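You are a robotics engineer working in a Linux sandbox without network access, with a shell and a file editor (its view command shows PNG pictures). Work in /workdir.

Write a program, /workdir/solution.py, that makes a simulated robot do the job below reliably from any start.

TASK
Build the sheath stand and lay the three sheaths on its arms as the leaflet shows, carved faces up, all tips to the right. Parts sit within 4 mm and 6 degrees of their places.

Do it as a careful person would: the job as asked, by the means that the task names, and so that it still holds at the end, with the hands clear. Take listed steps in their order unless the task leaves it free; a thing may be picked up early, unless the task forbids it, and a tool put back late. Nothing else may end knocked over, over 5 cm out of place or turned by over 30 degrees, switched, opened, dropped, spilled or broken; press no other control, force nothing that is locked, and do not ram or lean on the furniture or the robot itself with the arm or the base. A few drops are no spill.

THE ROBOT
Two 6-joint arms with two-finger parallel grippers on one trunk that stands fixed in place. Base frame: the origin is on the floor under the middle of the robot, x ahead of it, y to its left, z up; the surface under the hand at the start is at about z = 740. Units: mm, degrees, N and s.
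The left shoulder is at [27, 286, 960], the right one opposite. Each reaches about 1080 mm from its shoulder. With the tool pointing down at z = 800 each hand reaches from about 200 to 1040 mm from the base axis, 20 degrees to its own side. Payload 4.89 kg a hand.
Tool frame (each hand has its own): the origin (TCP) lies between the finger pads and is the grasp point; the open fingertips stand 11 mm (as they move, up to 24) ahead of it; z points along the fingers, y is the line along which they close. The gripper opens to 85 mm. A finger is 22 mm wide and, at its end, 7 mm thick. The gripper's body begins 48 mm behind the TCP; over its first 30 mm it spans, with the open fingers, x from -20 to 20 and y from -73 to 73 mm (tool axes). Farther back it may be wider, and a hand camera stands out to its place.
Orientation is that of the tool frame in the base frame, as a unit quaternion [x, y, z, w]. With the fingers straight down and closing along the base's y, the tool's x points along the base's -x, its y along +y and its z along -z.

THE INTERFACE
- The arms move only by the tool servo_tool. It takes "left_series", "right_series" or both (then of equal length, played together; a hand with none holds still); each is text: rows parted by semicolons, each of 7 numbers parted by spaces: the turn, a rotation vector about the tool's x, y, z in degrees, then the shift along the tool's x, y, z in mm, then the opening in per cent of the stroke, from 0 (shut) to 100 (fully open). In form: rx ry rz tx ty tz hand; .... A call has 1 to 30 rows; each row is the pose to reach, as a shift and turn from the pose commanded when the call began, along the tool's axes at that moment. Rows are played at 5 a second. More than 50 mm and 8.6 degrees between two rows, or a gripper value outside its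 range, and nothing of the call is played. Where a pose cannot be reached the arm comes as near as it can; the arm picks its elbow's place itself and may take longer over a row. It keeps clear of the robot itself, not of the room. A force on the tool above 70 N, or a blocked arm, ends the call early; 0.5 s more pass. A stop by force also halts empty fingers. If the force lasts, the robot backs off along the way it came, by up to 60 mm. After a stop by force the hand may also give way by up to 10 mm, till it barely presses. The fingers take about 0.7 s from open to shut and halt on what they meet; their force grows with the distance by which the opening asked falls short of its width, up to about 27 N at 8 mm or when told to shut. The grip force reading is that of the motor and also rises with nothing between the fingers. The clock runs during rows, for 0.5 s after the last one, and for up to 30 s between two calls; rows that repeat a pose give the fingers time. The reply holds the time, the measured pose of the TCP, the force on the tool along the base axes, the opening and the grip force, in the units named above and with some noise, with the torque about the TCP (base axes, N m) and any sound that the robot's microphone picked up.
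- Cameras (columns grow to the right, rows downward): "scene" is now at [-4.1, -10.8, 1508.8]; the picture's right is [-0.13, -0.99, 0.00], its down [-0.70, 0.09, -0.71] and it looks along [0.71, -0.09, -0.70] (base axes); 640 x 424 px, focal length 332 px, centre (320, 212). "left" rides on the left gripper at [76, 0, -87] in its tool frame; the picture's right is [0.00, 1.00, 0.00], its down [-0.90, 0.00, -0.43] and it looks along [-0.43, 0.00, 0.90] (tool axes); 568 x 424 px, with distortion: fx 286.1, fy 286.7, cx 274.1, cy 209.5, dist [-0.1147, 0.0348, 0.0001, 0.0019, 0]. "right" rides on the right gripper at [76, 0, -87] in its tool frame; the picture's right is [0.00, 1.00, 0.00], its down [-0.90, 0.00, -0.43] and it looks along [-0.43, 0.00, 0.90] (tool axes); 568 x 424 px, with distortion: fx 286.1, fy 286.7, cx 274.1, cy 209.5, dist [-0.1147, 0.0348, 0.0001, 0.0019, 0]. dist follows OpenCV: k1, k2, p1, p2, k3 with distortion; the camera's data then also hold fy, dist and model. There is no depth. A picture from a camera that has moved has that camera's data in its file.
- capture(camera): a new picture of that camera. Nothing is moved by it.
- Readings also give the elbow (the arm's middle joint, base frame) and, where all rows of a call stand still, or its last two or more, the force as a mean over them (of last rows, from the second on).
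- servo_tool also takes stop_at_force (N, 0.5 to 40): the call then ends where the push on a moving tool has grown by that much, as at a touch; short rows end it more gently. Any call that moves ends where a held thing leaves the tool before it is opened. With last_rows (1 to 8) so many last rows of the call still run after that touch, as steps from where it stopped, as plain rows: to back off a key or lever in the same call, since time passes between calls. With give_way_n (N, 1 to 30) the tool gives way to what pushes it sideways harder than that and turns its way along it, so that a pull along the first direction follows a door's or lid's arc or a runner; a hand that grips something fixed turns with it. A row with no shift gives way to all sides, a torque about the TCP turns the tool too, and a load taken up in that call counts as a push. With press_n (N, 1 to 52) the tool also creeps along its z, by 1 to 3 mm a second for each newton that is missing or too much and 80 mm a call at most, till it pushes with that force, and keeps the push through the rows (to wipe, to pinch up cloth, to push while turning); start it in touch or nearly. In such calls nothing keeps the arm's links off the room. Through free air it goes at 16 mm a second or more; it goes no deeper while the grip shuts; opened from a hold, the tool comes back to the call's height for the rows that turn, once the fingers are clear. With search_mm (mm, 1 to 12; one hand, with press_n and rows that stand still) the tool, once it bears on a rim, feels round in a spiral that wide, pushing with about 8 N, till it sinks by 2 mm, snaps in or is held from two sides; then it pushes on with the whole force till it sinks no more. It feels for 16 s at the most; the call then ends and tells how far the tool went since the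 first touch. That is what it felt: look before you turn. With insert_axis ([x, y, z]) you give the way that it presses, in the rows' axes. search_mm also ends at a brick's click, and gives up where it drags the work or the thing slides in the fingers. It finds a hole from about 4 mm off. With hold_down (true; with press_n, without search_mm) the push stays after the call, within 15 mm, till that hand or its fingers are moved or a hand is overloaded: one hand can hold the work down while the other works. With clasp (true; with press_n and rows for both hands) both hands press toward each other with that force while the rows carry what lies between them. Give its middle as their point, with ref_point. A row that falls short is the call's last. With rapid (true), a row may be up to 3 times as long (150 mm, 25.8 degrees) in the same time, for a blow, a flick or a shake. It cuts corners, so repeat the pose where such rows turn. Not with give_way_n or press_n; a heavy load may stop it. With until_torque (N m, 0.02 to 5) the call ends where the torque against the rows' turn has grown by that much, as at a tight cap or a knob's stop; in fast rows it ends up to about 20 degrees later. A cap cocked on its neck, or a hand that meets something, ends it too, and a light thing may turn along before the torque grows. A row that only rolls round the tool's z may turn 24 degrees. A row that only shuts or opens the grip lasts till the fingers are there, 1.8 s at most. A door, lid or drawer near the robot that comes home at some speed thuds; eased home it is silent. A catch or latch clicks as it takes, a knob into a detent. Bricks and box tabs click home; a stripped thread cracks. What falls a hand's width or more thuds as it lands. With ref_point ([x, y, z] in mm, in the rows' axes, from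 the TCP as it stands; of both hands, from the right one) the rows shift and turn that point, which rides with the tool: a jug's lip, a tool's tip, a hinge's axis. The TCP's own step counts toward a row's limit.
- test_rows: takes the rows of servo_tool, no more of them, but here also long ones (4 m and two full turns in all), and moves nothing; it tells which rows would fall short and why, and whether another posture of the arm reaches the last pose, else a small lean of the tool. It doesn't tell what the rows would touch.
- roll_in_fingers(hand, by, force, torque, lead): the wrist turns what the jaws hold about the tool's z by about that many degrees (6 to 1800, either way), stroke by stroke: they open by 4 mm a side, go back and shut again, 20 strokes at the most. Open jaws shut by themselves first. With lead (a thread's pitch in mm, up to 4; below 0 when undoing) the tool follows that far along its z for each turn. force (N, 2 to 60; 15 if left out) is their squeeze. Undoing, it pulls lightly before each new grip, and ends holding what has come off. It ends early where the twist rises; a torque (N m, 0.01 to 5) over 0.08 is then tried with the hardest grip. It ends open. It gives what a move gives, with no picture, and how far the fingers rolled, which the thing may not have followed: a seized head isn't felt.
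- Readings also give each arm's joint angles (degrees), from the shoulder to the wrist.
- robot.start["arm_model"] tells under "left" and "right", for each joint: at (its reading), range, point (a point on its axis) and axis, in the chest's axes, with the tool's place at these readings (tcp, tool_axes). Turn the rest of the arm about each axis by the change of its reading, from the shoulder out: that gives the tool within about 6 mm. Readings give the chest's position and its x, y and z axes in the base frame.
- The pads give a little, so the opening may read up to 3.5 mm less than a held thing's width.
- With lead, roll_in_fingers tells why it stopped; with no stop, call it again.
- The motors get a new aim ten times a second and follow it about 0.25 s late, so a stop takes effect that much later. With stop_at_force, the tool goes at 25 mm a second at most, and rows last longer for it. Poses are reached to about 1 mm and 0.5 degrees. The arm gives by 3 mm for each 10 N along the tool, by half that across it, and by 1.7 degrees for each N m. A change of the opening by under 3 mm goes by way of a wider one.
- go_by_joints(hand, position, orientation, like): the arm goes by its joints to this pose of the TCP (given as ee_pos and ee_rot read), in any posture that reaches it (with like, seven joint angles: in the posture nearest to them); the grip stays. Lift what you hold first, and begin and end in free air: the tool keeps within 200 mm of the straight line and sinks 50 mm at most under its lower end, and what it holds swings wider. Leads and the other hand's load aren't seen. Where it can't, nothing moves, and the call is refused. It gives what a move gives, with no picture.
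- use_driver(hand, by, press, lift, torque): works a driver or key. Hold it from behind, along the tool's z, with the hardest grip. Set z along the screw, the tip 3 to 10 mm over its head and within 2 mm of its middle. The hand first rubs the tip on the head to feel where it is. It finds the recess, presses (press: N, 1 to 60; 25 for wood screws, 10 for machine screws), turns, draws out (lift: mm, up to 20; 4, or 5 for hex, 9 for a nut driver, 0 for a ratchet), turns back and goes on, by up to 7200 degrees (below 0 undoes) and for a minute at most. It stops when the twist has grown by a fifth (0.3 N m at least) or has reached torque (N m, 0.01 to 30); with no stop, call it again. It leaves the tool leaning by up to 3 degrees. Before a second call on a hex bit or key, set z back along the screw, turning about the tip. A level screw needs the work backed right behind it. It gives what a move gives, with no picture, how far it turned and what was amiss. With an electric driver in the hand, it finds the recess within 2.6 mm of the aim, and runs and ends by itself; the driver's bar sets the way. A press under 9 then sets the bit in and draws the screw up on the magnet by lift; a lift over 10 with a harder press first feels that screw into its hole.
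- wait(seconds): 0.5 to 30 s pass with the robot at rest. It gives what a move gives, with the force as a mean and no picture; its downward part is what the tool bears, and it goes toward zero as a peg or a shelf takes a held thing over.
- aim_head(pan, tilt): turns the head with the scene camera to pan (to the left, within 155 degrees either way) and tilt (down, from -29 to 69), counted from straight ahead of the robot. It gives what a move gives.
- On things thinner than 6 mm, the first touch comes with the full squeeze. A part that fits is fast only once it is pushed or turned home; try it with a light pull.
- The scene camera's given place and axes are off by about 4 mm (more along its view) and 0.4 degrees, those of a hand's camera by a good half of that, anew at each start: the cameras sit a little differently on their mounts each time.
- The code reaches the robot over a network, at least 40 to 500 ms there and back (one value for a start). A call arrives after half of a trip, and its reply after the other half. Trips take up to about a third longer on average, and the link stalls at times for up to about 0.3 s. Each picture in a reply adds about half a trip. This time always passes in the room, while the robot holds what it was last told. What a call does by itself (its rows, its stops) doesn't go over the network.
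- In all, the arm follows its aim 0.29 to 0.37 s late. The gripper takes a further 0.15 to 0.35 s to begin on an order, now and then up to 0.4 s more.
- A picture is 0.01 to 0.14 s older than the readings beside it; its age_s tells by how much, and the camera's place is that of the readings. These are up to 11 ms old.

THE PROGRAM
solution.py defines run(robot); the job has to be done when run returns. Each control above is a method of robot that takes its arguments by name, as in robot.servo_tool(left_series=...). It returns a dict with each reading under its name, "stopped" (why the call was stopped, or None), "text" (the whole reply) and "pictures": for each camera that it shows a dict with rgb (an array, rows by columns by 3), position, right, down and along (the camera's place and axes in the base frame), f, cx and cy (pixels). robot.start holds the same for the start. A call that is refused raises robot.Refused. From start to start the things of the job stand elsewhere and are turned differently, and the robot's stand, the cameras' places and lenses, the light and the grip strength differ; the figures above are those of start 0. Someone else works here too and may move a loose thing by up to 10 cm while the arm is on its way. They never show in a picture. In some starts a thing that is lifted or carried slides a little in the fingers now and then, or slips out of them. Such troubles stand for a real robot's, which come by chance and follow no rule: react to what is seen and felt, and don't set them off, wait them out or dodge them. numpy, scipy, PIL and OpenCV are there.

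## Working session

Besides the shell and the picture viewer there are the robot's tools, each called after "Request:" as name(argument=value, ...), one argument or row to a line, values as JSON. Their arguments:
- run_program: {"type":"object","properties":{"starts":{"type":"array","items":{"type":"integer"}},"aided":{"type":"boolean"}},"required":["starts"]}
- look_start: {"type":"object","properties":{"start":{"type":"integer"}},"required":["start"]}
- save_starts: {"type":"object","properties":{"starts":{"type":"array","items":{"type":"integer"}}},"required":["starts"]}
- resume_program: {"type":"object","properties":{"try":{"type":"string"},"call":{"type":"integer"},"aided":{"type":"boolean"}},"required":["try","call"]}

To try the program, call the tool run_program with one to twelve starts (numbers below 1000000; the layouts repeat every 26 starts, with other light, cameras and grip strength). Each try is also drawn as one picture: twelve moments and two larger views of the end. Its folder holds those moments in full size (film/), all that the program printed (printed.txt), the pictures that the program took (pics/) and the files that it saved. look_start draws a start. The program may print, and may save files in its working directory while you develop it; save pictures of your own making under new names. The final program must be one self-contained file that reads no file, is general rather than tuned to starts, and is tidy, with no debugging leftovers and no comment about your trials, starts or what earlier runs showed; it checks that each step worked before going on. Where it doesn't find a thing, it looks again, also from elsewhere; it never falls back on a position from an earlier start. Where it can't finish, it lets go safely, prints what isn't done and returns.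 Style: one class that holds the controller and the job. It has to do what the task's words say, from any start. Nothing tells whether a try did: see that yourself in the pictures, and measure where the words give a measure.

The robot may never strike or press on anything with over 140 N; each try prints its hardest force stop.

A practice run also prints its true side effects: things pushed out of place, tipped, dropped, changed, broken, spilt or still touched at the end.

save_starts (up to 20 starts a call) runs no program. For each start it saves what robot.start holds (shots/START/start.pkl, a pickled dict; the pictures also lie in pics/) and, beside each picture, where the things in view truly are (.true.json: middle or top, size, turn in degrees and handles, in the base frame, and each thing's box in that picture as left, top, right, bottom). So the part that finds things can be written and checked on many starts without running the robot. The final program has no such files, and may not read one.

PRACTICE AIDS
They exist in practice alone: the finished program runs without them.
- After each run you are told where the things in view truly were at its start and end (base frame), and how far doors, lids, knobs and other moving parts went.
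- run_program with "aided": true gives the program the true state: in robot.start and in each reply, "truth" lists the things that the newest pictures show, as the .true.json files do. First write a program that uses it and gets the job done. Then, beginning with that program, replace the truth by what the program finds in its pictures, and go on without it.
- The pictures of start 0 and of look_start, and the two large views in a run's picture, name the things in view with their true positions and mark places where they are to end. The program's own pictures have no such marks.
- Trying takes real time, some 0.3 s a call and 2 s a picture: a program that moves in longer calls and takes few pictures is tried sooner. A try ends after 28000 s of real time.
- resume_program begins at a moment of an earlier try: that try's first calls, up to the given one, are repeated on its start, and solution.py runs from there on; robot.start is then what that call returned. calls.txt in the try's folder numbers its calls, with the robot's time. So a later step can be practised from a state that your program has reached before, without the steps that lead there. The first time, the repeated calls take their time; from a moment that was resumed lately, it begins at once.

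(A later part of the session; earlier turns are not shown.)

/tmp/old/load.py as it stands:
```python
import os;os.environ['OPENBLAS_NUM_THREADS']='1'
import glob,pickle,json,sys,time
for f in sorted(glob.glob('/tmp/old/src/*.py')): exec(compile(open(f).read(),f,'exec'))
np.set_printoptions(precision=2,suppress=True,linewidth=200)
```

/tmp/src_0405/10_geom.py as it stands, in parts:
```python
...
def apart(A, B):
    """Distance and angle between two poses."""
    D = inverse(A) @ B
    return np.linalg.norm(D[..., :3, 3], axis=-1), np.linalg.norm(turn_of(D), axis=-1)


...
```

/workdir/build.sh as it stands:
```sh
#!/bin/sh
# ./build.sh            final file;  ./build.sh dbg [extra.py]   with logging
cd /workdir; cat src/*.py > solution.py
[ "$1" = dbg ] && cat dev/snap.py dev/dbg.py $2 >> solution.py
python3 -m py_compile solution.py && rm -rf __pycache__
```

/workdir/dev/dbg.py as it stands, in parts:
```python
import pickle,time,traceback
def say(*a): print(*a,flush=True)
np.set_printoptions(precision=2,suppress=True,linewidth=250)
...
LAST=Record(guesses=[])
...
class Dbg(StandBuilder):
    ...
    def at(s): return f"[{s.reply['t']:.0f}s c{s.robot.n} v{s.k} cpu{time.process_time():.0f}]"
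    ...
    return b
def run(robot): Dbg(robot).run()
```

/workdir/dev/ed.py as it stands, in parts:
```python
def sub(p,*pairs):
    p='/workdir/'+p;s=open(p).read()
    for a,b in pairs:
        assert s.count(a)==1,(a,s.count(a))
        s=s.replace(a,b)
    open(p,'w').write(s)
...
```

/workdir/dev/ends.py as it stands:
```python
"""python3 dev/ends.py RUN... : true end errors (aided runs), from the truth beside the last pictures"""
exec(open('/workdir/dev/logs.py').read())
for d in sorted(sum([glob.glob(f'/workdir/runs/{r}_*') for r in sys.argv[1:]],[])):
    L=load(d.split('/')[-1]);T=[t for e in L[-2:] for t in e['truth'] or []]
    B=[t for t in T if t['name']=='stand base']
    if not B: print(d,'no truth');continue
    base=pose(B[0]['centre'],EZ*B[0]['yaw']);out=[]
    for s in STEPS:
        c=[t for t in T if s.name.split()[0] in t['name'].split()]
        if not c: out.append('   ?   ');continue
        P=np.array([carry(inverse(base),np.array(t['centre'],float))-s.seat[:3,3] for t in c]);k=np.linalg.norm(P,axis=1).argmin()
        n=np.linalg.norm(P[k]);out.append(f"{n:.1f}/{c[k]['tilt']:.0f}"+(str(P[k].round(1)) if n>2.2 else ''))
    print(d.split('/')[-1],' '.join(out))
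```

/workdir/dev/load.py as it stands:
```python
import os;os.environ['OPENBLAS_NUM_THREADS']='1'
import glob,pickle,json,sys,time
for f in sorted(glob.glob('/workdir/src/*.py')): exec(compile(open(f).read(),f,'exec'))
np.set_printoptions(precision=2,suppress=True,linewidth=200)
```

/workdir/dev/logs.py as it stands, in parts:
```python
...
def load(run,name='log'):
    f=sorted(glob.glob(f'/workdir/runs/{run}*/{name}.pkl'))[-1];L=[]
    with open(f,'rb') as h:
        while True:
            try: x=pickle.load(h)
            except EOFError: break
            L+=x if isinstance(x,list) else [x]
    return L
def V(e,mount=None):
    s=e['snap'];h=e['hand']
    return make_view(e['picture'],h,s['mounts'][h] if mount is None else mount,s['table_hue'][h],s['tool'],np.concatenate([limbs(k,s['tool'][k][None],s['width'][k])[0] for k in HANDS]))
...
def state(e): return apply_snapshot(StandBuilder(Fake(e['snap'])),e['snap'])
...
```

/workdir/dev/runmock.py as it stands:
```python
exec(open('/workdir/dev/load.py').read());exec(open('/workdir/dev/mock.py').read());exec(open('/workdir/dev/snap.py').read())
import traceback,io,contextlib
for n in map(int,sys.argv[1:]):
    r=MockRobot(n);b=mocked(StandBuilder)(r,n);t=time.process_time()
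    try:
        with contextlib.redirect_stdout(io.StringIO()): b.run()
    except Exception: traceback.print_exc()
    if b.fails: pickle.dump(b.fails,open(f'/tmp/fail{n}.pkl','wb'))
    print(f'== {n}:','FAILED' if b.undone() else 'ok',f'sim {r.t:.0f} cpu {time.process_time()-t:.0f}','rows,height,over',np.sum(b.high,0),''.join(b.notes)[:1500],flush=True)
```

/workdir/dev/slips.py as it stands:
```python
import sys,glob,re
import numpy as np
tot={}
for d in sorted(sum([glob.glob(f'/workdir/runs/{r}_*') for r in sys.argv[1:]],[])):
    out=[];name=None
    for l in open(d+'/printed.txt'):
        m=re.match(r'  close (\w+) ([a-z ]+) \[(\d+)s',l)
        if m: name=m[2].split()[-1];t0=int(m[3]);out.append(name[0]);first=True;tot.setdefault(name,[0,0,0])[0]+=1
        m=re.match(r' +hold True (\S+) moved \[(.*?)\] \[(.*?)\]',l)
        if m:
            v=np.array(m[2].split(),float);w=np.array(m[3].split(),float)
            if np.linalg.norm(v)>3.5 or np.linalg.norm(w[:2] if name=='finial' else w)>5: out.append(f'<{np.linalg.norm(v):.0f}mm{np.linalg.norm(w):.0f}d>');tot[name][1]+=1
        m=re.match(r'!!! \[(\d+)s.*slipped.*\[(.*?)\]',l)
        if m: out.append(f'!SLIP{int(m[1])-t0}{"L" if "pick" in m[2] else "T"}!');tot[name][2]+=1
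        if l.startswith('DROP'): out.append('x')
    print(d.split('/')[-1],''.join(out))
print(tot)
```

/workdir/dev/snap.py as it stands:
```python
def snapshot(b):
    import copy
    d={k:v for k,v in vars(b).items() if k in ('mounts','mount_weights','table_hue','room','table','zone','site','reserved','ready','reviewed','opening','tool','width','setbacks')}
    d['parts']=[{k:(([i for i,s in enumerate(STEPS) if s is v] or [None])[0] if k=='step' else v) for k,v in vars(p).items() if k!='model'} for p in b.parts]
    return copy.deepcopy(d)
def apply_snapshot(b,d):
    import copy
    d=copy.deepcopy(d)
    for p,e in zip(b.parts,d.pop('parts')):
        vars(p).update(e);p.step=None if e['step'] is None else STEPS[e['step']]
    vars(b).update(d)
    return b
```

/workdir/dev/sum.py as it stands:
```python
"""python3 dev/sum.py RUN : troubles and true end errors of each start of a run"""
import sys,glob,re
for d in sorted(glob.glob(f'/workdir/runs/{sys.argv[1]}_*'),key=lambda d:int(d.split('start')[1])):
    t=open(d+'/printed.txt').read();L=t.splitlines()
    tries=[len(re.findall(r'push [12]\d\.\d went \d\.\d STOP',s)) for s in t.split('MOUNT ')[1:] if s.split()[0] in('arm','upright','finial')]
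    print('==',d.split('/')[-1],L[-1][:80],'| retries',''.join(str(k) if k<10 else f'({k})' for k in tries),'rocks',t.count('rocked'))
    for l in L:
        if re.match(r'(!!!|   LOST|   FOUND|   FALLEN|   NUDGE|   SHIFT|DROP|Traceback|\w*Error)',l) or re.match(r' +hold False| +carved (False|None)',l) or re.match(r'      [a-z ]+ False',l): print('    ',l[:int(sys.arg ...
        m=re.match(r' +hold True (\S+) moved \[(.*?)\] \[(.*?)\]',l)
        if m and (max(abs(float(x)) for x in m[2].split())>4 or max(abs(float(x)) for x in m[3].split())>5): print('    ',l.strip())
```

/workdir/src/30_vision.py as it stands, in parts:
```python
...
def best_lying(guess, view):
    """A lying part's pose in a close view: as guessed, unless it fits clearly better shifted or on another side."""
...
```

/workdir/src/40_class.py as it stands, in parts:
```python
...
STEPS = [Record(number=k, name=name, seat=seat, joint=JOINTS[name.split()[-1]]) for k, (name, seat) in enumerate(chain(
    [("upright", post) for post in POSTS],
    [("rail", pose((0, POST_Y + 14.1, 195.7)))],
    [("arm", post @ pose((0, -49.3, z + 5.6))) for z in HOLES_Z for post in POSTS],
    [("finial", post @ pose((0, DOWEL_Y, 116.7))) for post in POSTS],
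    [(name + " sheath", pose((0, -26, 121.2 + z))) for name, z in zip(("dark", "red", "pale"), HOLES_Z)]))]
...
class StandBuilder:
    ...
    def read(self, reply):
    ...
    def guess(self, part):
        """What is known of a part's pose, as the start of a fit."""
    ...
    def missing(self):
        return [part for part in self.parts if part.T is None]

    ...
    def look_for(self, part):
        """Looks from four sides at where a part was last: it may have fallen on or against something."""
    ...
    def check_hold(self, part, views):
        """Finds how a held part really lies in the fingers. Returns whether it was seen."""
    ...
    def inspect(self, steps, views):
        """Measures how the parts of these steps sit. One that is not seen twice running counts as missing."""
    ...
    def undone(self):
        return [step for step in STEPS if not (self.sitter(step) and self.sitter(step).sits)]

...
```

```bash
cd /workdir; python3 - <<'E'
exec(open('/workdir/dev/ed.py').read())
sub('dev/dbg.py',("def say(*a): print(*a,flush=True)","def say(*a): print(*a,file=open('dbg.txt','a'),flush=True)"),
("def run(robot): Dbg(robot).run()","""_righted=righted
def righted(guess,views):
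    T=_righted(guess,views);a,b=LAST.guesses
    if T is not guess.T or b.support>a.support+1: say('   RIGHTED',T is not guess.T,round(a.support,1),round(b.support,1),round(a.score,2),guess.T[:3,3])
    return T
def run(robot):
    b=Dbg(robot);b.run();say('END',b.at(),[s.name for s in b.undone()])"""))
sub('dev/sum.py',("open(d+'/printed.txt')","open(d+'/dbg.txt')"),("|   SHIFT|","|   SHIFT|   RIGHTED|"))
sub('dev/slips.py',("printed.txt","dbg.txt"))
sub('dev/ends.py',("""out.append(f"{n:.1f}/{c[k]['tilt']:.0f}"+(str(P[k].round(1)) if n>2.2 else ''))""","""out.append('X' if n>30 else f"{n:.1f}/{c[k]['tilt']:.0f}"+(str(P[k].round(1)) if n>2.8 else ''))"""))
E
(timeout 560 python3 dev/runmock.py 100 101 | cut -c1-700) & (timeout 560 python3 dev/runmock.py 102 104 | cut -c1-700); wait; cat dev/dropper.py
```

```text
== 100: ok sim 609 cpu 128 rows,height,over [  467. 53380.    75.]  fin:l(down 848,465) bas:l(slid 860,40,-90 by 121 tilt 20) upr:l~>r upr:l>r rai:l arm:l arm:r arm:l arm:r arm:r arm:r fin:l fin:r dar:r10>l-40 red:r-23>l30 pal:r-23>l30
== 101: ok sim 615 cpu 106 rows,height,over [  480.   50479.82    88.  ]  arm:r(down 675,-237) bas:l(slid 860,0,-90 by -112 tilt 0) upr:l upr:l>r rai:l arm:r arm:r arm:l arm:r arm:l arm:r fin:l fin:r dar:r-23>l40 red:r-22>l40[DROP 674,-91 up[0 0 1]] red:l-22>r30 pal:r-23>l30
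== 102: ok sim 575 cpu 118 rows,height,over [  456.  50399.6    66. ]  upr:l upr:l>r rai:l arm:l arm:r arm:l arm:l arm:l arm:r~(down 625,10)
   !!the arm had to be laid down for another grip ['mount']
    arm:r fin:l fin:l dar:r-23>l40 red:r-22>l40 pal:r-22>l40
== 104: ok sim 710 cpu 161 rows,height,over [  536.   53437.01    68.  ]  arm:l(down 605,-72) arm:r(down 630,-322) arm:r(down 655,-147) arm:r(down 755,-372) bas:r(slid 860,-120,-90 by 93 tilt 0) upr:l>r upr:l>r~ rai:l>r arm:r arm:r arm:r arm:r arm:l arm:r>l fin:r fin:l dar:r-23>l30 red:r10~>l-40 pal:r-23>l40
class Dropper(Dbg):
    """Practice only: opens the fingers on the way, to exercise the recovery."""
    def __init__(s,robot):
        super().__init__(robot);s.rng=np.random.default_rng(int(abs(robot.start['left_ee_pos'][0]*1000+robot.start['right_ee_pos'][1]*77)));s.fuse=None;s.drops=0
    def pick(s,*a):
        s.fuse=None;part=super().pick(*a)
        if s.rng.random()<.3 and s.drops<5: s.fuse=s.reply['t']+s.rng.uniform(1.5,9)
        return part
    def slide_base(s,*a):
        s.fuse=None;super().slide_base(*a)
    def insert(s,*a):
        s.fuse=None;super().insert(*a)
    def servo(s,hand,poses,**o):
        held=[p for p in s.parts if p.hand]
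        if s.fuse and held and not o and len(poses)>1 and s.reply['t']+.2*len(poses)>s.fuse:
            part=held[0];k=max(int((s.fuse-s.reply['t'])/.2),1);s.fuse=None
            super().servo(hand,poses[:k]);s.drops+=1;h=part.hand
            say('DROP',part.name,s.at(),'at',part.T[:3,3],'in base frame',carry(inverse(s.base.T),part.T[:3,3]),'up',part.T[2,:3])
            s.lose(part);s.set_opening(h,part.width+25);s.set_opening(h,s.opening[h])
            raise RuntimeError('let go for practice')
        return super().servo(hand,poses,**o)
def run(robot): Dropper(robot).run()
```

```bash
cd /workdir; cat > dev/t.py <<'E'
exec(open('/workdir/dev/logs.py').read())
L=load('023_start127');b=state(L[19]);b.table=(520,1260),np.array([-776,644.])
vs=[V(e) for e in L[19:23]];b.glance=lambda *a:[vs.pop(0)]
p=b.missing()[0];t=time.time();b.look_for(p);print(p.T,time.time()-t)
for k in (23,):
    b=state(L[k]);p=b.parts[1];print(p.T[2,:3],best_lying(b.guess(p),V(L[k]))[2,:3])
for k in (24,26,28):
    b=state(L[k]);p=b.parts[1];a=p.held;print(b.check_hold(p,[V(e) for e in L[k:k+2]]),apart(a,p.held))
b=state(L[30]);b.inspect([STEPS[1]],[V(e) for e in L[30:32]]);print(b.parts[1].sits,b.parts[1].miss)
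for run,k in (('023_start128',18),('023_start122',19)):
    L=load(run);k-=L[k]['hand']=='right';b=state(L[k]);p=b.parts[1];a=p.held;print(b.check_hold(p,[V(e) for e in L[k:k+2]]),apart(a,p.held))
E
python3 dev/t.py; ./build.sh dbg
```

```text
[[  0.     0.83   0.56 717.25]
 [ -0.    -0.56   0.83 263.87]
 [  1.    -0.    -0.   749.99]
 [  0.     0.     0.     1.  ]] 8.520744800567627
[-1.  0.  0.] [ 1. -0.  0.]
True (np.float64(0.9388566279597416), np.float64(179.9978086848341))
True (np.float64(6.25718977387494), np.float64(179.82890343148102))
True (np.float64(0.22765401467874397), np.float64(179.9874127658161))
False [[ 1.44  0.56 -0.04]]
True (np.float64(3.079150406767951), np.float64(1.9487750977660523))
True (np.float64(0.21319136493478144), np.float64(1.4374616215720613))
```

Request:
run_program(
  starts=[130,131,132,133,135,136,137,138,139,140,146,151],
  aided=true,
)

```text
start 130: the program ran to its end; ended at 1172 s after 509 calls; force stops 0; side effects: none; picture: runs/024_start130/film.png
truly, at the start (base frame, mm): stand base middle [908.0, -78.0, 754.0], turned -174.0 degrees; stand upright middle [742.0, 124.0, 750.0], turned 98.0 degrees; brass finial middle [935.0, 62.0, 755.0], turned -99.0 degrees; stand arm middle [641.0, 38.0, 751.0], turned 104.0 degrees; stand arm middle [669.0, -41.0, 751.0], turned -102.0 degrees; stand arm middle [697.0, -104.0, 751.0], turned -92.0 degrees; stand upright middle [759.0, 205.0, 750.0], turned 79.0 degrees; brass finial middle [809.0, 48.0, 755.0], turned -145.0 degrees; stand arm middle [608.0, -156.0, 751.0], turned -1.0 degrees; stand arm middle [701.0, -175.0, 751.0], turned -115.0 degrees; stand arm middle [825.0, -209.0, 751.0], turned 94.0 degrees; stand rail middle [878.0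, 278.0, 753.0], turned -179.0 degrees; dark finished sheath middle [869.0, -587.0, 750.0], turned -124.0 degrees; red finished sheath middle [790.0, -324.0, 750.0], turned 173.0 degrees; pale finished sheath middle [780.0, -400.0, 750.0], turned -180.0 degrees
truly, at the end (base frame, mm): stand base middle [906.0, -120.0, 754.0], turned -90.0 degrees; stand upright middle [934.0, -45.0, 861.0], turned -90.0 degrees; brass finial middle [922.0, -44.0, 978.0], turned -87.0 degrees; stand arm middle [884.0, -194.0, 873.0], turned -91.0 degrees; stand arm middle [886.0, -45.0, 873.0], turned -90.0 degrees; stand arm middle [884.0, -194.0, 928.0], turned -91.0 degrees; stand upright middle [933.0, -195.0, 861.0], turned -91.0 degrees; brass finial middle [921.0, -194.0, 978.0], turned -162.0 degrees; stand arm middle [885.0, -44.0, 818.0], turned -91.0 degrees; stand arm middle [884.0, -194.0, 818.0], turned -91.0 degrees; stand arm middle [885.0, -45.0, 928.0], turned -90.0 degrees; stand rail middle [948.0, -120.0, 950.0], turned 90.0 degrees; dark finished sheath middle [880.0, -119.0, 829.0], turned -90.0 degrees; red finished sheath middle [880.0, -119.0, 884.0], turned -91.0 degrees; pale finished sheath middle [880.0, -119.0, 939.0], turned -91.0 degrees
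Trouble: the upright slipped out of the fingers
Trouble: the arm slipped out of the fingers
The stand is built.

start 131: the program ran to its end; ended at 1403 s after 552 calls; force stops 0; side effects: none; picture: runs/024_start131/film.png
truly, at the start (base frame, mm): stand base middle [988.0, -81.0, 754.0], turned -71.0 degrees; stand upright middle [824.0, 121.0, 750.0], turned 103.0 degrees; brass finial middle [961.0, 274.0, 755.0], turned 60.0 degrees; stand arm middle [789.0, 17.0, 751.0], turned 145.0 degrees; stand arm middle [795.0, -56.0, 751.0], turned -96.0 degrees; stand arm middle [707.0, -64.0, 751.0], turned 6.0 degrees; stand upright middle [845.0, 205.0, 750.0], turned 82.0 degrees; brass finial middle [1093.0, 303.0, 755.0], turned -48.0 degrees; stand arm middle [794.0, -205.0, 751.0], turned -77.0 degrees; stand arm middle [789.0, -130.0, 751.0], turned -151.0 degrees; stand arm middle [749.0, -257.0, 751.0], turned -99.0 degrees; stand rail middle [859.0, 356.0, 753.0], turned -59.0 degrees; dark finished sheath middle [949.0, -505.0, 750.0], turned -170.0 degrees; red finished sheath middle [845.0, -325.0, 750.0], turned -174.0 degrees; pale finished sheath middle [861.0, -406.0, 750.0], turned 176.0 degrees
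truly, at the end (base frame, mm): stand base middle [925.0, -99.0, 754.0], turned -79.0 degrees; stand upright middle [939.0, -20.0, 861.0], turned -79.0 degrees; brass finial middle [927.0, -22.0, 978.0], turned 56.0 degrees; stand arm middle [919.0, -176.0, 928.0], turned -80.0 degrees; stand arm middle [890.0, -29.0, 873.0], turned -79.0 degrees; stand arm middle [919.0, -176.0, 873.0], turned -80.0 degrees; stand upright middle [967.0, -168.0, 861.0], turned -79.0 degrees; brass finial middle [956.0, -170.0, 978.0], turned 164.0 degrees; stand arm middle [891.0, -29.0, 818.0], turned -79.0 degrees; stand arm middle [891.0, -30.0, 928.0], turned -78.0 degrees; stand arm middle [919.0, -177.0, 818.0], turned -79.0 degrees; stand rail middle [967.0, -91.0, 950.0], turned -79.0 degrees; dark finished sheath middle [901.0, -105.0, 829.0], turned -79.0 degrees; red finished sheath middle [899.0, -105.0, 884.0], turned -80.0 degrees; pale finished sheath middle [900.0, -104.0, 939.0], turned -79.0 degrees
Trouble: the finial had to be laid down for another grip
Trouble: the dark sheath is not seen in the right hand
The stand is built.

start 132: the program ran to its end; ended at 877 s after 386 calls; force stops 0; side effects: none; picture: runs/024_start132/film.png
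truly, at the start (base frame, mm): stand base middle [896.0, -27.0, 754.0], turned -93.0 degrees; stand upright middle [739.0, 219.0, 750.0], turned 97.0 degrees; brass finial middle [1004.0, 246.0, 755.0], turned 167.0 degrees; stand arm middle [646.0, 144.0, 751.0], turned -73.0 degrees; stand arm middle [760.0, 131.0, 751.0], turned -100.0 degrees; stand arm middle [759.0, 74.0, 751.0], turned -105.0 degrees; stand upright middle [755.0, 344.0, 750.0], turned 100.0 degrees; brass finial middle [940.0, 220.0, 755.0], turned 13.0 degrees; stand arm middle [712.0, 9.0, 751.0], turned -69.0 degrees; stand arm middle [745.0, -85.0, 751.0], turned -79.0 degrees; stand arm middle [720.0, -156.0, 751.0], turned 63.0 degrees; stand rail middle [720.0, 494.0, 753.0], turned -37.0 degrees; dark finished sheath middle [951.0, -389.0, 750.0], turned -3.0 degrees; red finished sheath middle [761.0, -226.0, 750.0], turned -176.0 degrees; pale finished sheath middle [855.0, -316.0, 750.0], turned 180.0 degrees
truly, at the end (base frame, mm): stand base middle [896.0, -27.0, 754.0], turned -93.0 degrees; stand upright middle [929.0, 46.0, 861.0], turned -93.0 degrees; brass finial middle [908.0, -102.0, 977.0], turned 170.0 degrees; stand arm middle [880.0, 49.0, 818.0], turned -94.0 degrees; stand arm middle [880.0, 49.0, 928.0], turned -93.0 degrees; stand arm middle [872.0, -100.0, 873.0], turned -94.0 degrees; stand upright middle [920.0, -103.0, 861.0], turned -94.0 degrees; brass finial middle [917.0, 47.0, 978.0], turned 9.0 degrees; stand arm middle [880.0, 49.0, 873.0], turned -92.0 degrees; stand arm middle [870.0, -100.0, 818.0], turned -94.0 degrees; stand arm middle [872.0, -100.0, 928.0], turned -94.0 degrees; stand rail middle [938.0, -29.0, 950.0], turned 87.0 degrees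; dark finished sheath middle [870.0, -25.0, 828.0], turned -94.0 degrees; red finished sheath middle [871.0, -26.0, 884.0], turned -93.0 degrees; pale finished sheath middle [871.0, -24.0, 939.0], turned -93.0 degrees
The stand is built.

start 133: the program ran to its end; ended at 1091 s after 428 calls; force stops 0; side effects: none; picture: runs/024_start133/film.png
truly, at the start (base frame, mm): stand base middle [948.0, 77.0, 754.0], turned -99.0 degrees; stand upright middle [798.0, 279.0, 750.0], turned 97.0 degrees; brass finial middle [949.0, 281.0, 755.0], turned 29.0 degrees; stand arm middle [788.0, 176.0, 751.0], turned 30.0 degrees; stand arm middle [646.0, 112.0, 751.0], turned 173.0 degrees; stand arm middle [756.0, 102.0, 751.0], turned -87.0 degrees; stand upright middle [764.0, 364.0, 750.0], turned 80.0 degrees; brass finial middle [819.0, 50.0, 755.0], turned 14.0 degrees; stand arm middle [676.0, 9.0, 751.0], turned -157.0 degrees; stand arm middle [860.0, -98.0, 751.0], turned -98.0 degrees; stand arm middle [758.0, -71.0, 751.0], turned 80.0 degrees; stand rail middle [801.0, 509.0, 753.0], turned 164.0 degrees; dark finished sheath middle [816.0, -431.0, 750.0], turned -78.0 degrees; red finished sheath middle [862.0, -166.0, 750.0], turned 178.0 degrees; pale finished sheath middle [795.0, -242.0, 750.0], turned 180.0 degrees
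truly, at the end (base frame, mm): stand base middle [922.0, 60.0, 754.0], turned -91.0 degrees; stand upright middle [951.0, 134.0, 861.0], turned -90.0 degrees; brass finial middle [939.0, 134.0, 978.0], turned 21.0 degrees; stand arm middle [902.0, 135.0, 928.0], turned -91.0 degrees; stand arm middle [902.0, 134.0, 818.0], turned -90.0 degrees; stand arm middle [900.0, -14.0, 818.0], turned -92.0 degrees; stand upright middle [948.0, -15.0, 861.0], turned -91.0 degrees; brass finial middle [937.0, -15.0, 978.0], turned -23.0 degrees; stand arm middle [902.0, 135.0, 873.0], turned -91.0 degrees; stand arm middle [900.0, -15.0, 873.0], turned -91.0 degrees; stand arm middle [900.0, -15.0, 928.0], turned -91.0 degrees; stand rail middle [964.0, 60.0, 950.0], turned 89.0 degrees; dark finished sheath middle [896.0, 59.0, 829.0], turned -91.0 degrees; red finished sheath middle [895.0, 59.0, 884.0], turned -89.0 degrees; pale finished sheath middle [896.0, 61.0, 939.0], turned -91.0 degrees
Trouble: the dark sheath is not where it was
The stand is built.

start 135: the program ran to its end; ended at 1072 s after 416 calls; force stops 0; side effects: none; picture: runs/024_start135/film.png
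truly, at the start (base frame, mm): stand base middle [865.0, 119.0, 754.0], turned -104.0 degrees; stand upright middle [806.0, 311.0, 750.0], turned 94.0 degrees; brass finial middle [1004.0, 466.0, 755.0], turned 78.0 degrees; stand arm middle [657.0, 220.0, 751.0], turned -87.0 degrees; stand arm middle [707.0, 155.0, 751.0], turned -89.0 degrees; stand arm middle [668.0, 128.0, 751.0], turned -91.0 degrees; stand upright middle [734.0, 391.0, 750.0], turned 81.0 degrees; brass finial middle [999.0, 359.0, 755.0], turned -11.0 degrees; stand arm middle [689.0, 74.0, 751.0], turned -86.0 degrees; stand arm middle [649.0, 38.0, 751.0], turned -89.0 degrees; stand arm middle [704.0, -27.0, 751.0], turned -124.0 degrees; stand rail middle [733.0, 504.0, 753.0], turned 31.0 degrees; dark finished sheath middle [786.0, -345.0, 750.0], turned -155.0 degrees; red finished sheath middle [740.0, -111.0, 750.0], turned 177.0 degrees; pale finished sheath middle [733.0, -206.0, 750.0], turned -171.0 degrees
truly, at the end (base frame, mm): stand base middle [865.0, 119.0, 754.0], turned -104.0 degrees; stand upright middle [911.0, 185.0, 861.0], turned -104.0 degrees; brass finial middle [899.0, 188.0, 978.0], turned 58.0 degrees; stand arm middle [827.0, 51.0, 818.0], turned -104.0 degrees; stand arm middle [827.0, 51.0, 928.0], turned -104.0 degrees; stand arm middle [863.0, 197.0, 928.0], turned -103.0 degrees; stand upright middle [874.0, 40.0, 861.0], turned -104.0 degrees; brass finial middle [862.0, 43.0, 978.0], turned -65.0 degrees; stand arm middle [827.0, 51.0, 873.0], turned -104.0 degrees; stand arm middle [864.0, 197.0, 873.0], turned -104.0 degrees; stand arm middle [864.0, 197.0, 818.0], turned -104.0 degrees; stand rail middle [906.0, 109.0, 950.0], turned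 76.0 degrees; dark finished sheath middle [841.0, 124.0, 829.0], turned -104.0 degrees; red finished sheath middle [840.0, 125.0, 884.0], turned -104.0 degrees; pale finished sheath middle [840.0, 125.0, 939.0], turned -104.0 degrees
The stand is built.

start 136: the program ran to its end; ended at 1107 s after 465 calls; force stops 0; side effects: none; picture: runs/024_start136/film.png
truly, at the start (base frame, mm): stand base middle [1006.0, 106.0, 754.0], turned 84.0 degrees; stand upright middle [829.0, 301.0, 750.0], turned 95.0 degrees; brass finial middle [652.0, 256.0, 755.0], turned 63.0 degrees; stand arm middle [830.0, 121.0, 751.0], turned -123.0 degrees; stand arm middle [714.0, 159.0, 751.0], turned -90.0 degrees; stand arm middle [843.0, 226.0, 751.0], turned -80.0 degrees; stand upright middle [871.0, 427.0, 750.0], turned 81.0 degrees; brass finial middle [1107.0, 405.0, 755.0], turned -154.0 degrees; stand arm middle [709.0, 92.0, 751.0], turned -88.0 degrees; stand arm middle [693.0, 59.0, 751.0], turned -83.0 degrees; stand arm middle [802.0, 18.0, 751.0], turned -114.0 degrees; stand rail middle [833.0, 576.0, 753.0], turned -14.0 degrees; dark finished sheath middle [863.0, -357.0, 750.0], turned -174.0 degrees; red finished sheath middle [861.0, -97.0, 750.0], turned 9.0 degrees; pale finished sheath middle [831.0, -237.0, 750.0], turned -161.0 degrees
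truly, at the end (base frame, mm): stand base middle [921.0, 101.0, 754.0], turned -89.0 degrees; stand upright middle [948.0, 176.0, 861.0], turned -89.0 degrees; brass finial middle [935.0, 176.0, 978.0], turned 60.0 degrees; stand arm middle [898.0, 175.0, 818.0], turned -89.0 degrees; stand arm middle [902.0, 25.0, 873.0], turned -89.0 degrees; stand arm middle [898.0, 175.0, 873.0], turned -88.0 degrees; stand upright middle [950.0, 26.0, 861.0], turned -89.0 degrees; brass finial middle [938.0, 26.0, 978.0], turned -148.0 degrees; stand arm middle [902.0, 24.0, 928.0], turned -88.0 degrees; stand arm middle [899.0, 175.0, 928.0], turned -89.0 degrees; stand arm middle [901.0, 24.0, 818.0], turned -88.0 degrees; stand rail middle [963.0, 102.0, 950.0], turned -89.0 degrees; dark finished sheath middle [896.0, 99.0, 829.0], turned -88.0 degrees; red finished sheath middle [895.0, 99.0, 884.0], turned -88.0 degrees; pale finished sheath middle [895.0, 100.0, 939.0], turned -89.0 degrees
Trouble: the pale sheath is not where it was
The stand is built.

start 137: the program ran to its end; ended at 1174 s after 434 calls; force stops 0; side effects: none; picture: runs/024_start137/film.png
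truly, at the start (base frame, mm): stand base middle [893.0, 19.0, 754.0], turned 171.0 degrees; stand upright middle [711.0, 330.0, 750.0], turned 97.0 degrees; brass finial middle [1009.0, 402.0, 755.0], turned -162.0 degrees; stand arm middle [775.0, 177.0, 751.0], turned 3.0 degrees; stand arm middle [661.0, 183.0, 751.0], turned -92.0 degrees; stand arm middle [740.0, 246.0, 751.0], turned -93.0 degrees; stand upright middle [790.0, 411.0, 750.0], turned 84.0 degrees; brass finial middle [874.0, 314.0, 755.0], turned 10.0 degrees; stand arm middle [664.0, 109.0, 751.0], turned -131.0 degrees; stand arm middle [693.0, 31.0, 751.0], turned -93.0 degrees; stand arm middle [663.0, -60.0, 751.0], turned 144.0 degrees; stand rail middle [778.0, 572.0, 753.0], turned -137.0 degrees; dark finished sheath middle [762.0, -322.0, 750.0], turned -24.0 degrees; red finished sheath middle [874.0, -124.0, 750.0], turned -179.0 degrees; pale finished sheath middle [810.0, -202.0, 750.0], turned -180.0 degrees
truly, at the end (base frame, mm): stand base middle [890.0, 80.0, 754.0], turned -91.0 degrees; stand upright middle [920.0, 155.0, 861.0], turned -91.0 degrees; brass finial middle [908.0, 155.0, 978.0], turned -171.0 degrees; stand arm middle [868.0, 5.0, 928.0], turned -91.0 degrees; stand arm middle [869.0, 5.0, 873.0], turned -90.0 degrees; stand arm middle [871.0, 155.0, 818.0], turned -90.0 degrees; stand upright middle [917.0, 4.0, 861.0], turned -91.0 degrees; brass finial middle [905.0, 4.0, 977.0], turned -1.0 degrees; stand arm middle [871.0, 155.0, 873.0], turned -90.0 degrees; stand arm middle [869.0, 4.0, 818.0], turned -90.0 degrees; stand arm middle [871.0, 155.0, 928.0], turned -90.0 degrees; stand rail middle [932.0, 80.0, 950.0], turned 89.0 degrees; dark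 finished sheath middle [865.0, 79.0, 829.0], turned -90.0 degrees; red finished sheath middle [866.0, 81.0, 884.0], turned -91.0 degrees; pale finished sheath middle [865.0, 80.0, 939.0], turned -90.0 degrees
Trouble: the rail is not seen where it should be
Trouble: the finial slipped out of the fingers
The stand is built.

start 138: the program ran to its end; ended at 1078 s after 486 calls; force stops 0; side effects: none; picture: runs/024_start138/film.png
truly, at the start (base frame, mm): stand base middle [897.0, 120.0, 754.0], turned -2.0 degrees; stand upright middle [748.0, 268.0, 750.0], turned 102.0 degrees; brass finial middle [1048.0, 325.0, 755.0], turned -82.0 degrees; stand arm middle [665.0, 189.0, 751.0], turned -86.0 degrees; stand arm middle [651.0, 109.0, 751.0], turned -83.0 degrees; stand arm middle [701.0, 78.0, 751.0], turned -92.0 degrees; stand upright middle [741.0, 389.0, 750.0], turned 84.0 degrees; brass finial middle [979.0, 254.0, 755.0], turned -101.0 degrees; stand arm middle [653.0, 21.0, 751.0], turned -79.0 degrees; stand arm middle [787.0, -45.0, 751.0], turned -103.0 degrees; stand arm middle [681.0, -49.0, 751.0], turned -116.0 degrees; stand rail middle [709.0, 491.0, 753.0], turned -11.0 degrees; dark finished sheath middle [865.0, -430.0, 750.0], turned -120.0 degrees; red finished sheath middle [762.0, -113.0, 750.0], turned -1.0 degrees; pale finished sheath middle [875.0, -213.0, 750.0], turned 168.0 degrees
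truly, at the end (base frame, mm): stand base middle [860.0, 79.0, 754.0], turned -90.0 degrees; stand upright middle [888.0, 154.0, 861.0], turned -90.0 degrees; brass finial middle [876.0, 4.0, 978.0], turned -138.0 degrees; stand arm middle [839.0, 3.0, 818.0], turned -89.0 degrees; stand arm middle [839.0, 154.0, 928.0], turned -90.0 degrees; stand arm middle [840.0, 4.0, 928.0], turned -90.0 degrees; stand upright middle [889.0, 4.0, 861.0], turned -90.0 degrees; brass finial middle [876.0, 153.0, 978.0], turned -109.0 degrees; stand arm middle [839.0, 154.0, 873.0], turned -90.0 degrees; stand arm middle [840.0, 4.0, 873.0], turned -90.0 degrees; stand arm middle [839.0, 153.0, 818.0], turned -89.0 degrees; stand rail middle [902.0, 79.0, 950.0], turned -90.0 degrees; dark finished sheath middle [833.0, 77.0, 828.0], turned -90.0 degrees; red finished sheath middle [834.0, 79.0, 884.0], turned -90.0 degrees; pale finished sheath middle [834.0, 78.0, 939.0], turned -90.0 degrees
The stand is built.

start 139: the program ran to its end; ended at 1099 s after 426 calls; force stops 0; side effects: none; picture: runs/024_start139/film.png
truly, at the start (base frame, mm): stand base middle [919.0, -8.0, 754.0], turned 119.0 degrees; stand upright middle [738.0, 213.0, 750.0], turned 109.0 degrees; brass finial middle [895.0, 184.0, 755.0], turned -163.0 degrees; stand arm middle [689.0, 137.0, 751.0], turned -83.0 degrees; stand arm middle [693.0, 78.0, 751.0], turned -112.0 degrees; stand arm middle [707.0, 25.0, 751.0], turned -104.0 degrees; stand upright middle [745.0, 306.0, 750.0], turned 82.0 degrees; brass finial middle [911.0, 255.0, 755.0], turned 163.0 degrees; stand arm middle [732.0, -24.0, 751.0], turned -101.0 degrees; stand arm middle [662.0, -66.0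, 751.0], turned -80.0 degrees; stand arm middle [660.0, -129.0, 751.0], turned -85.0 degrees; stand rail middle [773.0, 410.0, 753.0], turned -154.0 degrees; dark finished sheath middle [897.0, -414.0, 750.0], turned 10.0 degrees; red finished sheath middle [822.0, -211.0, 750.0], turned 3.0 degrees; pale finished sheath middle [829.0, -299.0, 750.0], turned -171.0 degrees
truly, at the end (base frame, mm): stand base middle [846.0, 41.0, 754.0], turned -91.0 degrees; stand upright middle [875.0, 116.0, 861.0], turned -91.0 degrees; brass finial middle [861.0, -34.0, 978.0], turned 71.0 degrees; stand arm middle [824.0, -33.0, 818.0], turned -91.0 degrees; stand arm middle [826.0, 117.0, 818.0], turned -91.0 degrees; stand arm middle [827.0, 117.0, 873.0], turned -90.0 degrees; stand upright middle [873.0, -34.0, 861.0], turned -90.0 degrees; brass finial middle [863.0, 116.0, 978.0], turned 171.0 degrees; stand arm middle [825.0, -33.0, 873.0], turned -91.0 degrees; stand arm middle [827.0, 116.0, 928.0], turned -90.0 degrees; stand arm middle [825.0, -33.0, 928.0], turned -91.0 degrees; stand rail middle [888.0, 41.0, 950.0], turned 89.0 degrees; dark finished sheath middle [821.0, 42.0, 829.0], turned -91.0 degrees; red finished sheath middle [820.0, 42.0, 884.0], turned -91.0 degrees; pale finished sheath middle [821.0, 42.0, 939.0], turned -90.0 degrees
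The stand is built.

start 140: the program ran to its end; ended at 1244 s after 580 calls; force stops 0; side effects: none; picture: runs/024_start140/film.png
truly, at the start (base frame, mm): stand base middle [911.0, 94.0, 754.0], turned 55.0 degrees; stand upright middle [762.0, 328.0, 750.0], turned 99.0 degrees; brass finial middle [630.0, 537.0, 755.0], turned -168.0 degrees; stand arm middle [708.0, 225.0, 751.0], turned -108.0 degrees; stand arm middle [648.0, 171.0, 751.0], turned -77.0 degrees; stand arm middle [670.0, 121.0, 751.0], turned -94.0 degrees; stand upright middle [743.0, 415.0, 750.0], turned 85.0 degrees; brass finial middle [842.0, 536.0, 755.0], turned 120.0 degrees; stand arm middle [665.0, 75.0, 751.0], turned 80.0 degrees; stand arm middle [695.0, 33.0, 751.0], turned -85.0 degrees; stand arm middle [692.0, -27.0, 751.0], turned -108.0 degrees; stand rail middle [845.0, 271.0, 753.0], turned 179.0 degrees; dark finished sheath middle [812.0, -390.0, 750.0], turned -152.0 degrees; red finished sheath middle [754.0, -124.0, 750.0], turned -170.0 degrees; pale finished sheath middle [745.0, -237.0, 750.0], turned -5.0 degrees
truly, at the end (base frame, mm): stand base middle [873.0, 79.0, 754.0], turned -90.0 degrees; stand upright middle [901.0, 154.0, 861.0], turned -90.0 degrees; brass finial middle [889.0, 154.0, 978.0], turned -167.0 degrees; stand arm middle [853.0, 153.0, 818.0], turned -90.0 degrees; stand arm middle [853.0, 154.0, 928.0], turned -90.0 degrees; stand arm middle [853.0, 4.0, 873.0], turned -90.0 degrees; stand upright middle [902.0, 4.0, 861.0], turned -90.0 degrees; brass finial middle [890.0, 4.0, 978.0], turned 21.0 degrees; stand arm middle [853.0, 3.0, 928.0], turned -89.0 degrees; stand arm middle [853.0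, 154.0, 873.0], turned -90.0 degrees; stand arm middle [853.0, 3.0, 818.0], turned -90.0 degrees; stand rail middle [916.0, 79.0, 950.0], turned 90.0 degrees; dark finished sheath middle [849.0, 79.0, 829.0], turned -89.0 degrees; red finished sheath middle [848.0, 78.0, 884.0], turned -90.0 degrees; pale finished sheath middle [848.0, 79.0, 939.0], turned -89.0 degrees
Trouble: the rail does not go in
Trouble: the pale sheath is not where it was
The stand is built.

start 146: the program ran to its end; ended at 1312 s after 466 calls; force stops 0; side effects: none; picture: runs/024_start146/film.png
truly, at the start (base frame, mm): stand base middle [940.0, 48.0, 754.0], turned 83.0 degrees; stand upright middle [741.0, 280.0, 750.0], turned 99.0 degrees; brass finial middle [778.0, -70.0, 755.0], turned -26.0 degrees; stand arm middle [636.0, 160.0, 751.0], turned 44.0 degrees; stand arm middle [819.0, 94.0, 751.0], turned 165.0 degrees; stand arm middle [730.0, 79.0, 751.0], turned -76.0 degrees; stand upright middle [769.0, 392.0, 750.0], turned 90.0 degrees; brass finial middle [982.0, 345.0, 755.0], turned 65.0 degrees; stand arm middle [663.0, 31.0, 751.0], turned -93.0 degrees; stand arm middle [709.0, -96.0, 751.0], turned -2.0 degrees; stand arm middle [647.0, -113.0, 751.0], turned -117.0 degrees; stand rail middle [879.0, 548.0, 753.0], turned -150.0 degrees; dark finished sheath middle [818.0, -346.0, 750.0], turned -5.0 degrees; red finished sheath middle [773.0, -180.0, 750.0], turned -179.0 degrees; pale finished sheath middle [719.0, -255.0, 750.0], turned 174.0 degrees
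truly, at the end (base frame, mm): stand base middle [800.0, 121.0, 754.0], turned -90.0 degrees; stand upright middle [828.0, 195.0, 861.0], turned -90.0 degrees; brass finial middle [816.0, 196.0, 978.0], turned -24.0 degrees; stand arm middle [780.0, 46.0, 928.0], turned -90.0 degrees; stand arm middle [780.0, 46.0, 818.0], turned -90.0 degrees; stand arm middle [779.0, 195.0, 928.0], turned -89.0 degrees; stand upright middle [828.0, 46.0, 861.0], turned -91.0 degrees; brass finial middle [816.0, 46.0, 978.0], turned 63.0 degrees; stand arm middle [779.0, 195.0, 818.0], turned -89.0 degrees; stand arm middle [780.0, 47.0, 873.0], turned -91.0 degrees; stand arm middle [779.0, 195.0, 873.0], turned -89.0 degrees; stand rail middle [842.0, 121.0, 950.0], turned 90.0 degrees; dark finished sheath middle [774.0, 120.0, 829.0], turned -90.0 degrees; red finished sheath middle [773.0, 121.0, 884.0], turned -91.0 degrees; pale finished sheath middle [775.0, 121.0, 939.0], turned -90.0 degrees
Trouble: the arm slipped out of the fingers
The stand is built.

start 151: the program ran to its end; ended at 1099 s after 428 calls; force stops 0; side effects: none; picture: runs/024_start151/film.png
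truly, at the start (base frame, mm): stand base middle [909.0, 68.0, 754.0], turned 58.0 degrees; stand upright middle [727.0, 294.0, 750.0], turned 88.0 degrees; brass finial middle [893.0, 369.0, 755.0], turned 4.0 degrees; stand arm middle [653.0, 208.0, 751.0], turned -78.0 degrees; stand arm middle [702.0, 160.0, 751.0], turned -98.0 degrees; stand arm middle [723.0, 118.0, 751.0], turned -97.0 degrees; stand upright middle [727.0, 393.0, 750.0], turned 81.0 degrees; brass finial middle [869.0, 431.0, 755.0], turned -84.0 degrees; stand arm middle [670.0, 62.0, 751.0], turned -95.0 degrees; stand arm middle [656.0, 6.0, 751.0], turned -111.0 degrees; stand arm middle [690.0, -50.0, 751.0], turned 80.0 degrees; stand rail middle [722.0, 534.0, 753.0], turned 138.0 degrees; dark finished sheath middle [856.0, -389.0, 750.0], turned 131.0 degrees; red finished sheath middle [779.0, -120.0, 750.0], turned -178.0 degrees; pale finished sheath middle [731.0, -208.0, 750.0], turned 172.0 degrees
truly, at the end (base frame, mm): stand base middle [876.0, 79.0, 754.0], turned -80.0 degrees; stand upright middle [890.0, 158.0, 861.0], turned -79.0 degrees; brass finial middle [878.0, 156.0, 978.0], turned -91.0 degrees; stand arm middle [869.0, 2.0, 818.0], turned -80.0 degrees; stand arm middle [843.0, 149.0, 873.0], turned -79.0 degrees; stand arm middle [843.0, 149.0, 818.0], turned -79.0 degrees; stand upright middle [917.0, 10.0, 861.0], turned -80.0 degrees; brass finial middle [905.0, 8.0, 978.0], turned -158.0 degrees; stand arm middle [869.0, 1.0, 873.0], turned -79.0 degrees; stand arm middle [842.0, 149.0, 928.0], turned -79.0 degrees; stand arm middle [869.0, 1.0, 928.0], turned -79.0 degrees; stand rail middle [917.0, 87.0, 950.0], turned 100.0 degrees; dark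 finished sheath middle [850.0, 75.0, 829.0], turned -80.0 degrees; red finished sheath middle [850.0, 74.0, 884.0], turned -80.0 degrees; pale finished sheath middle [850.0, 75.0, 939.0], turned -80.0 degrees
Trouble: the arm is not where it was
The stand is built.
```

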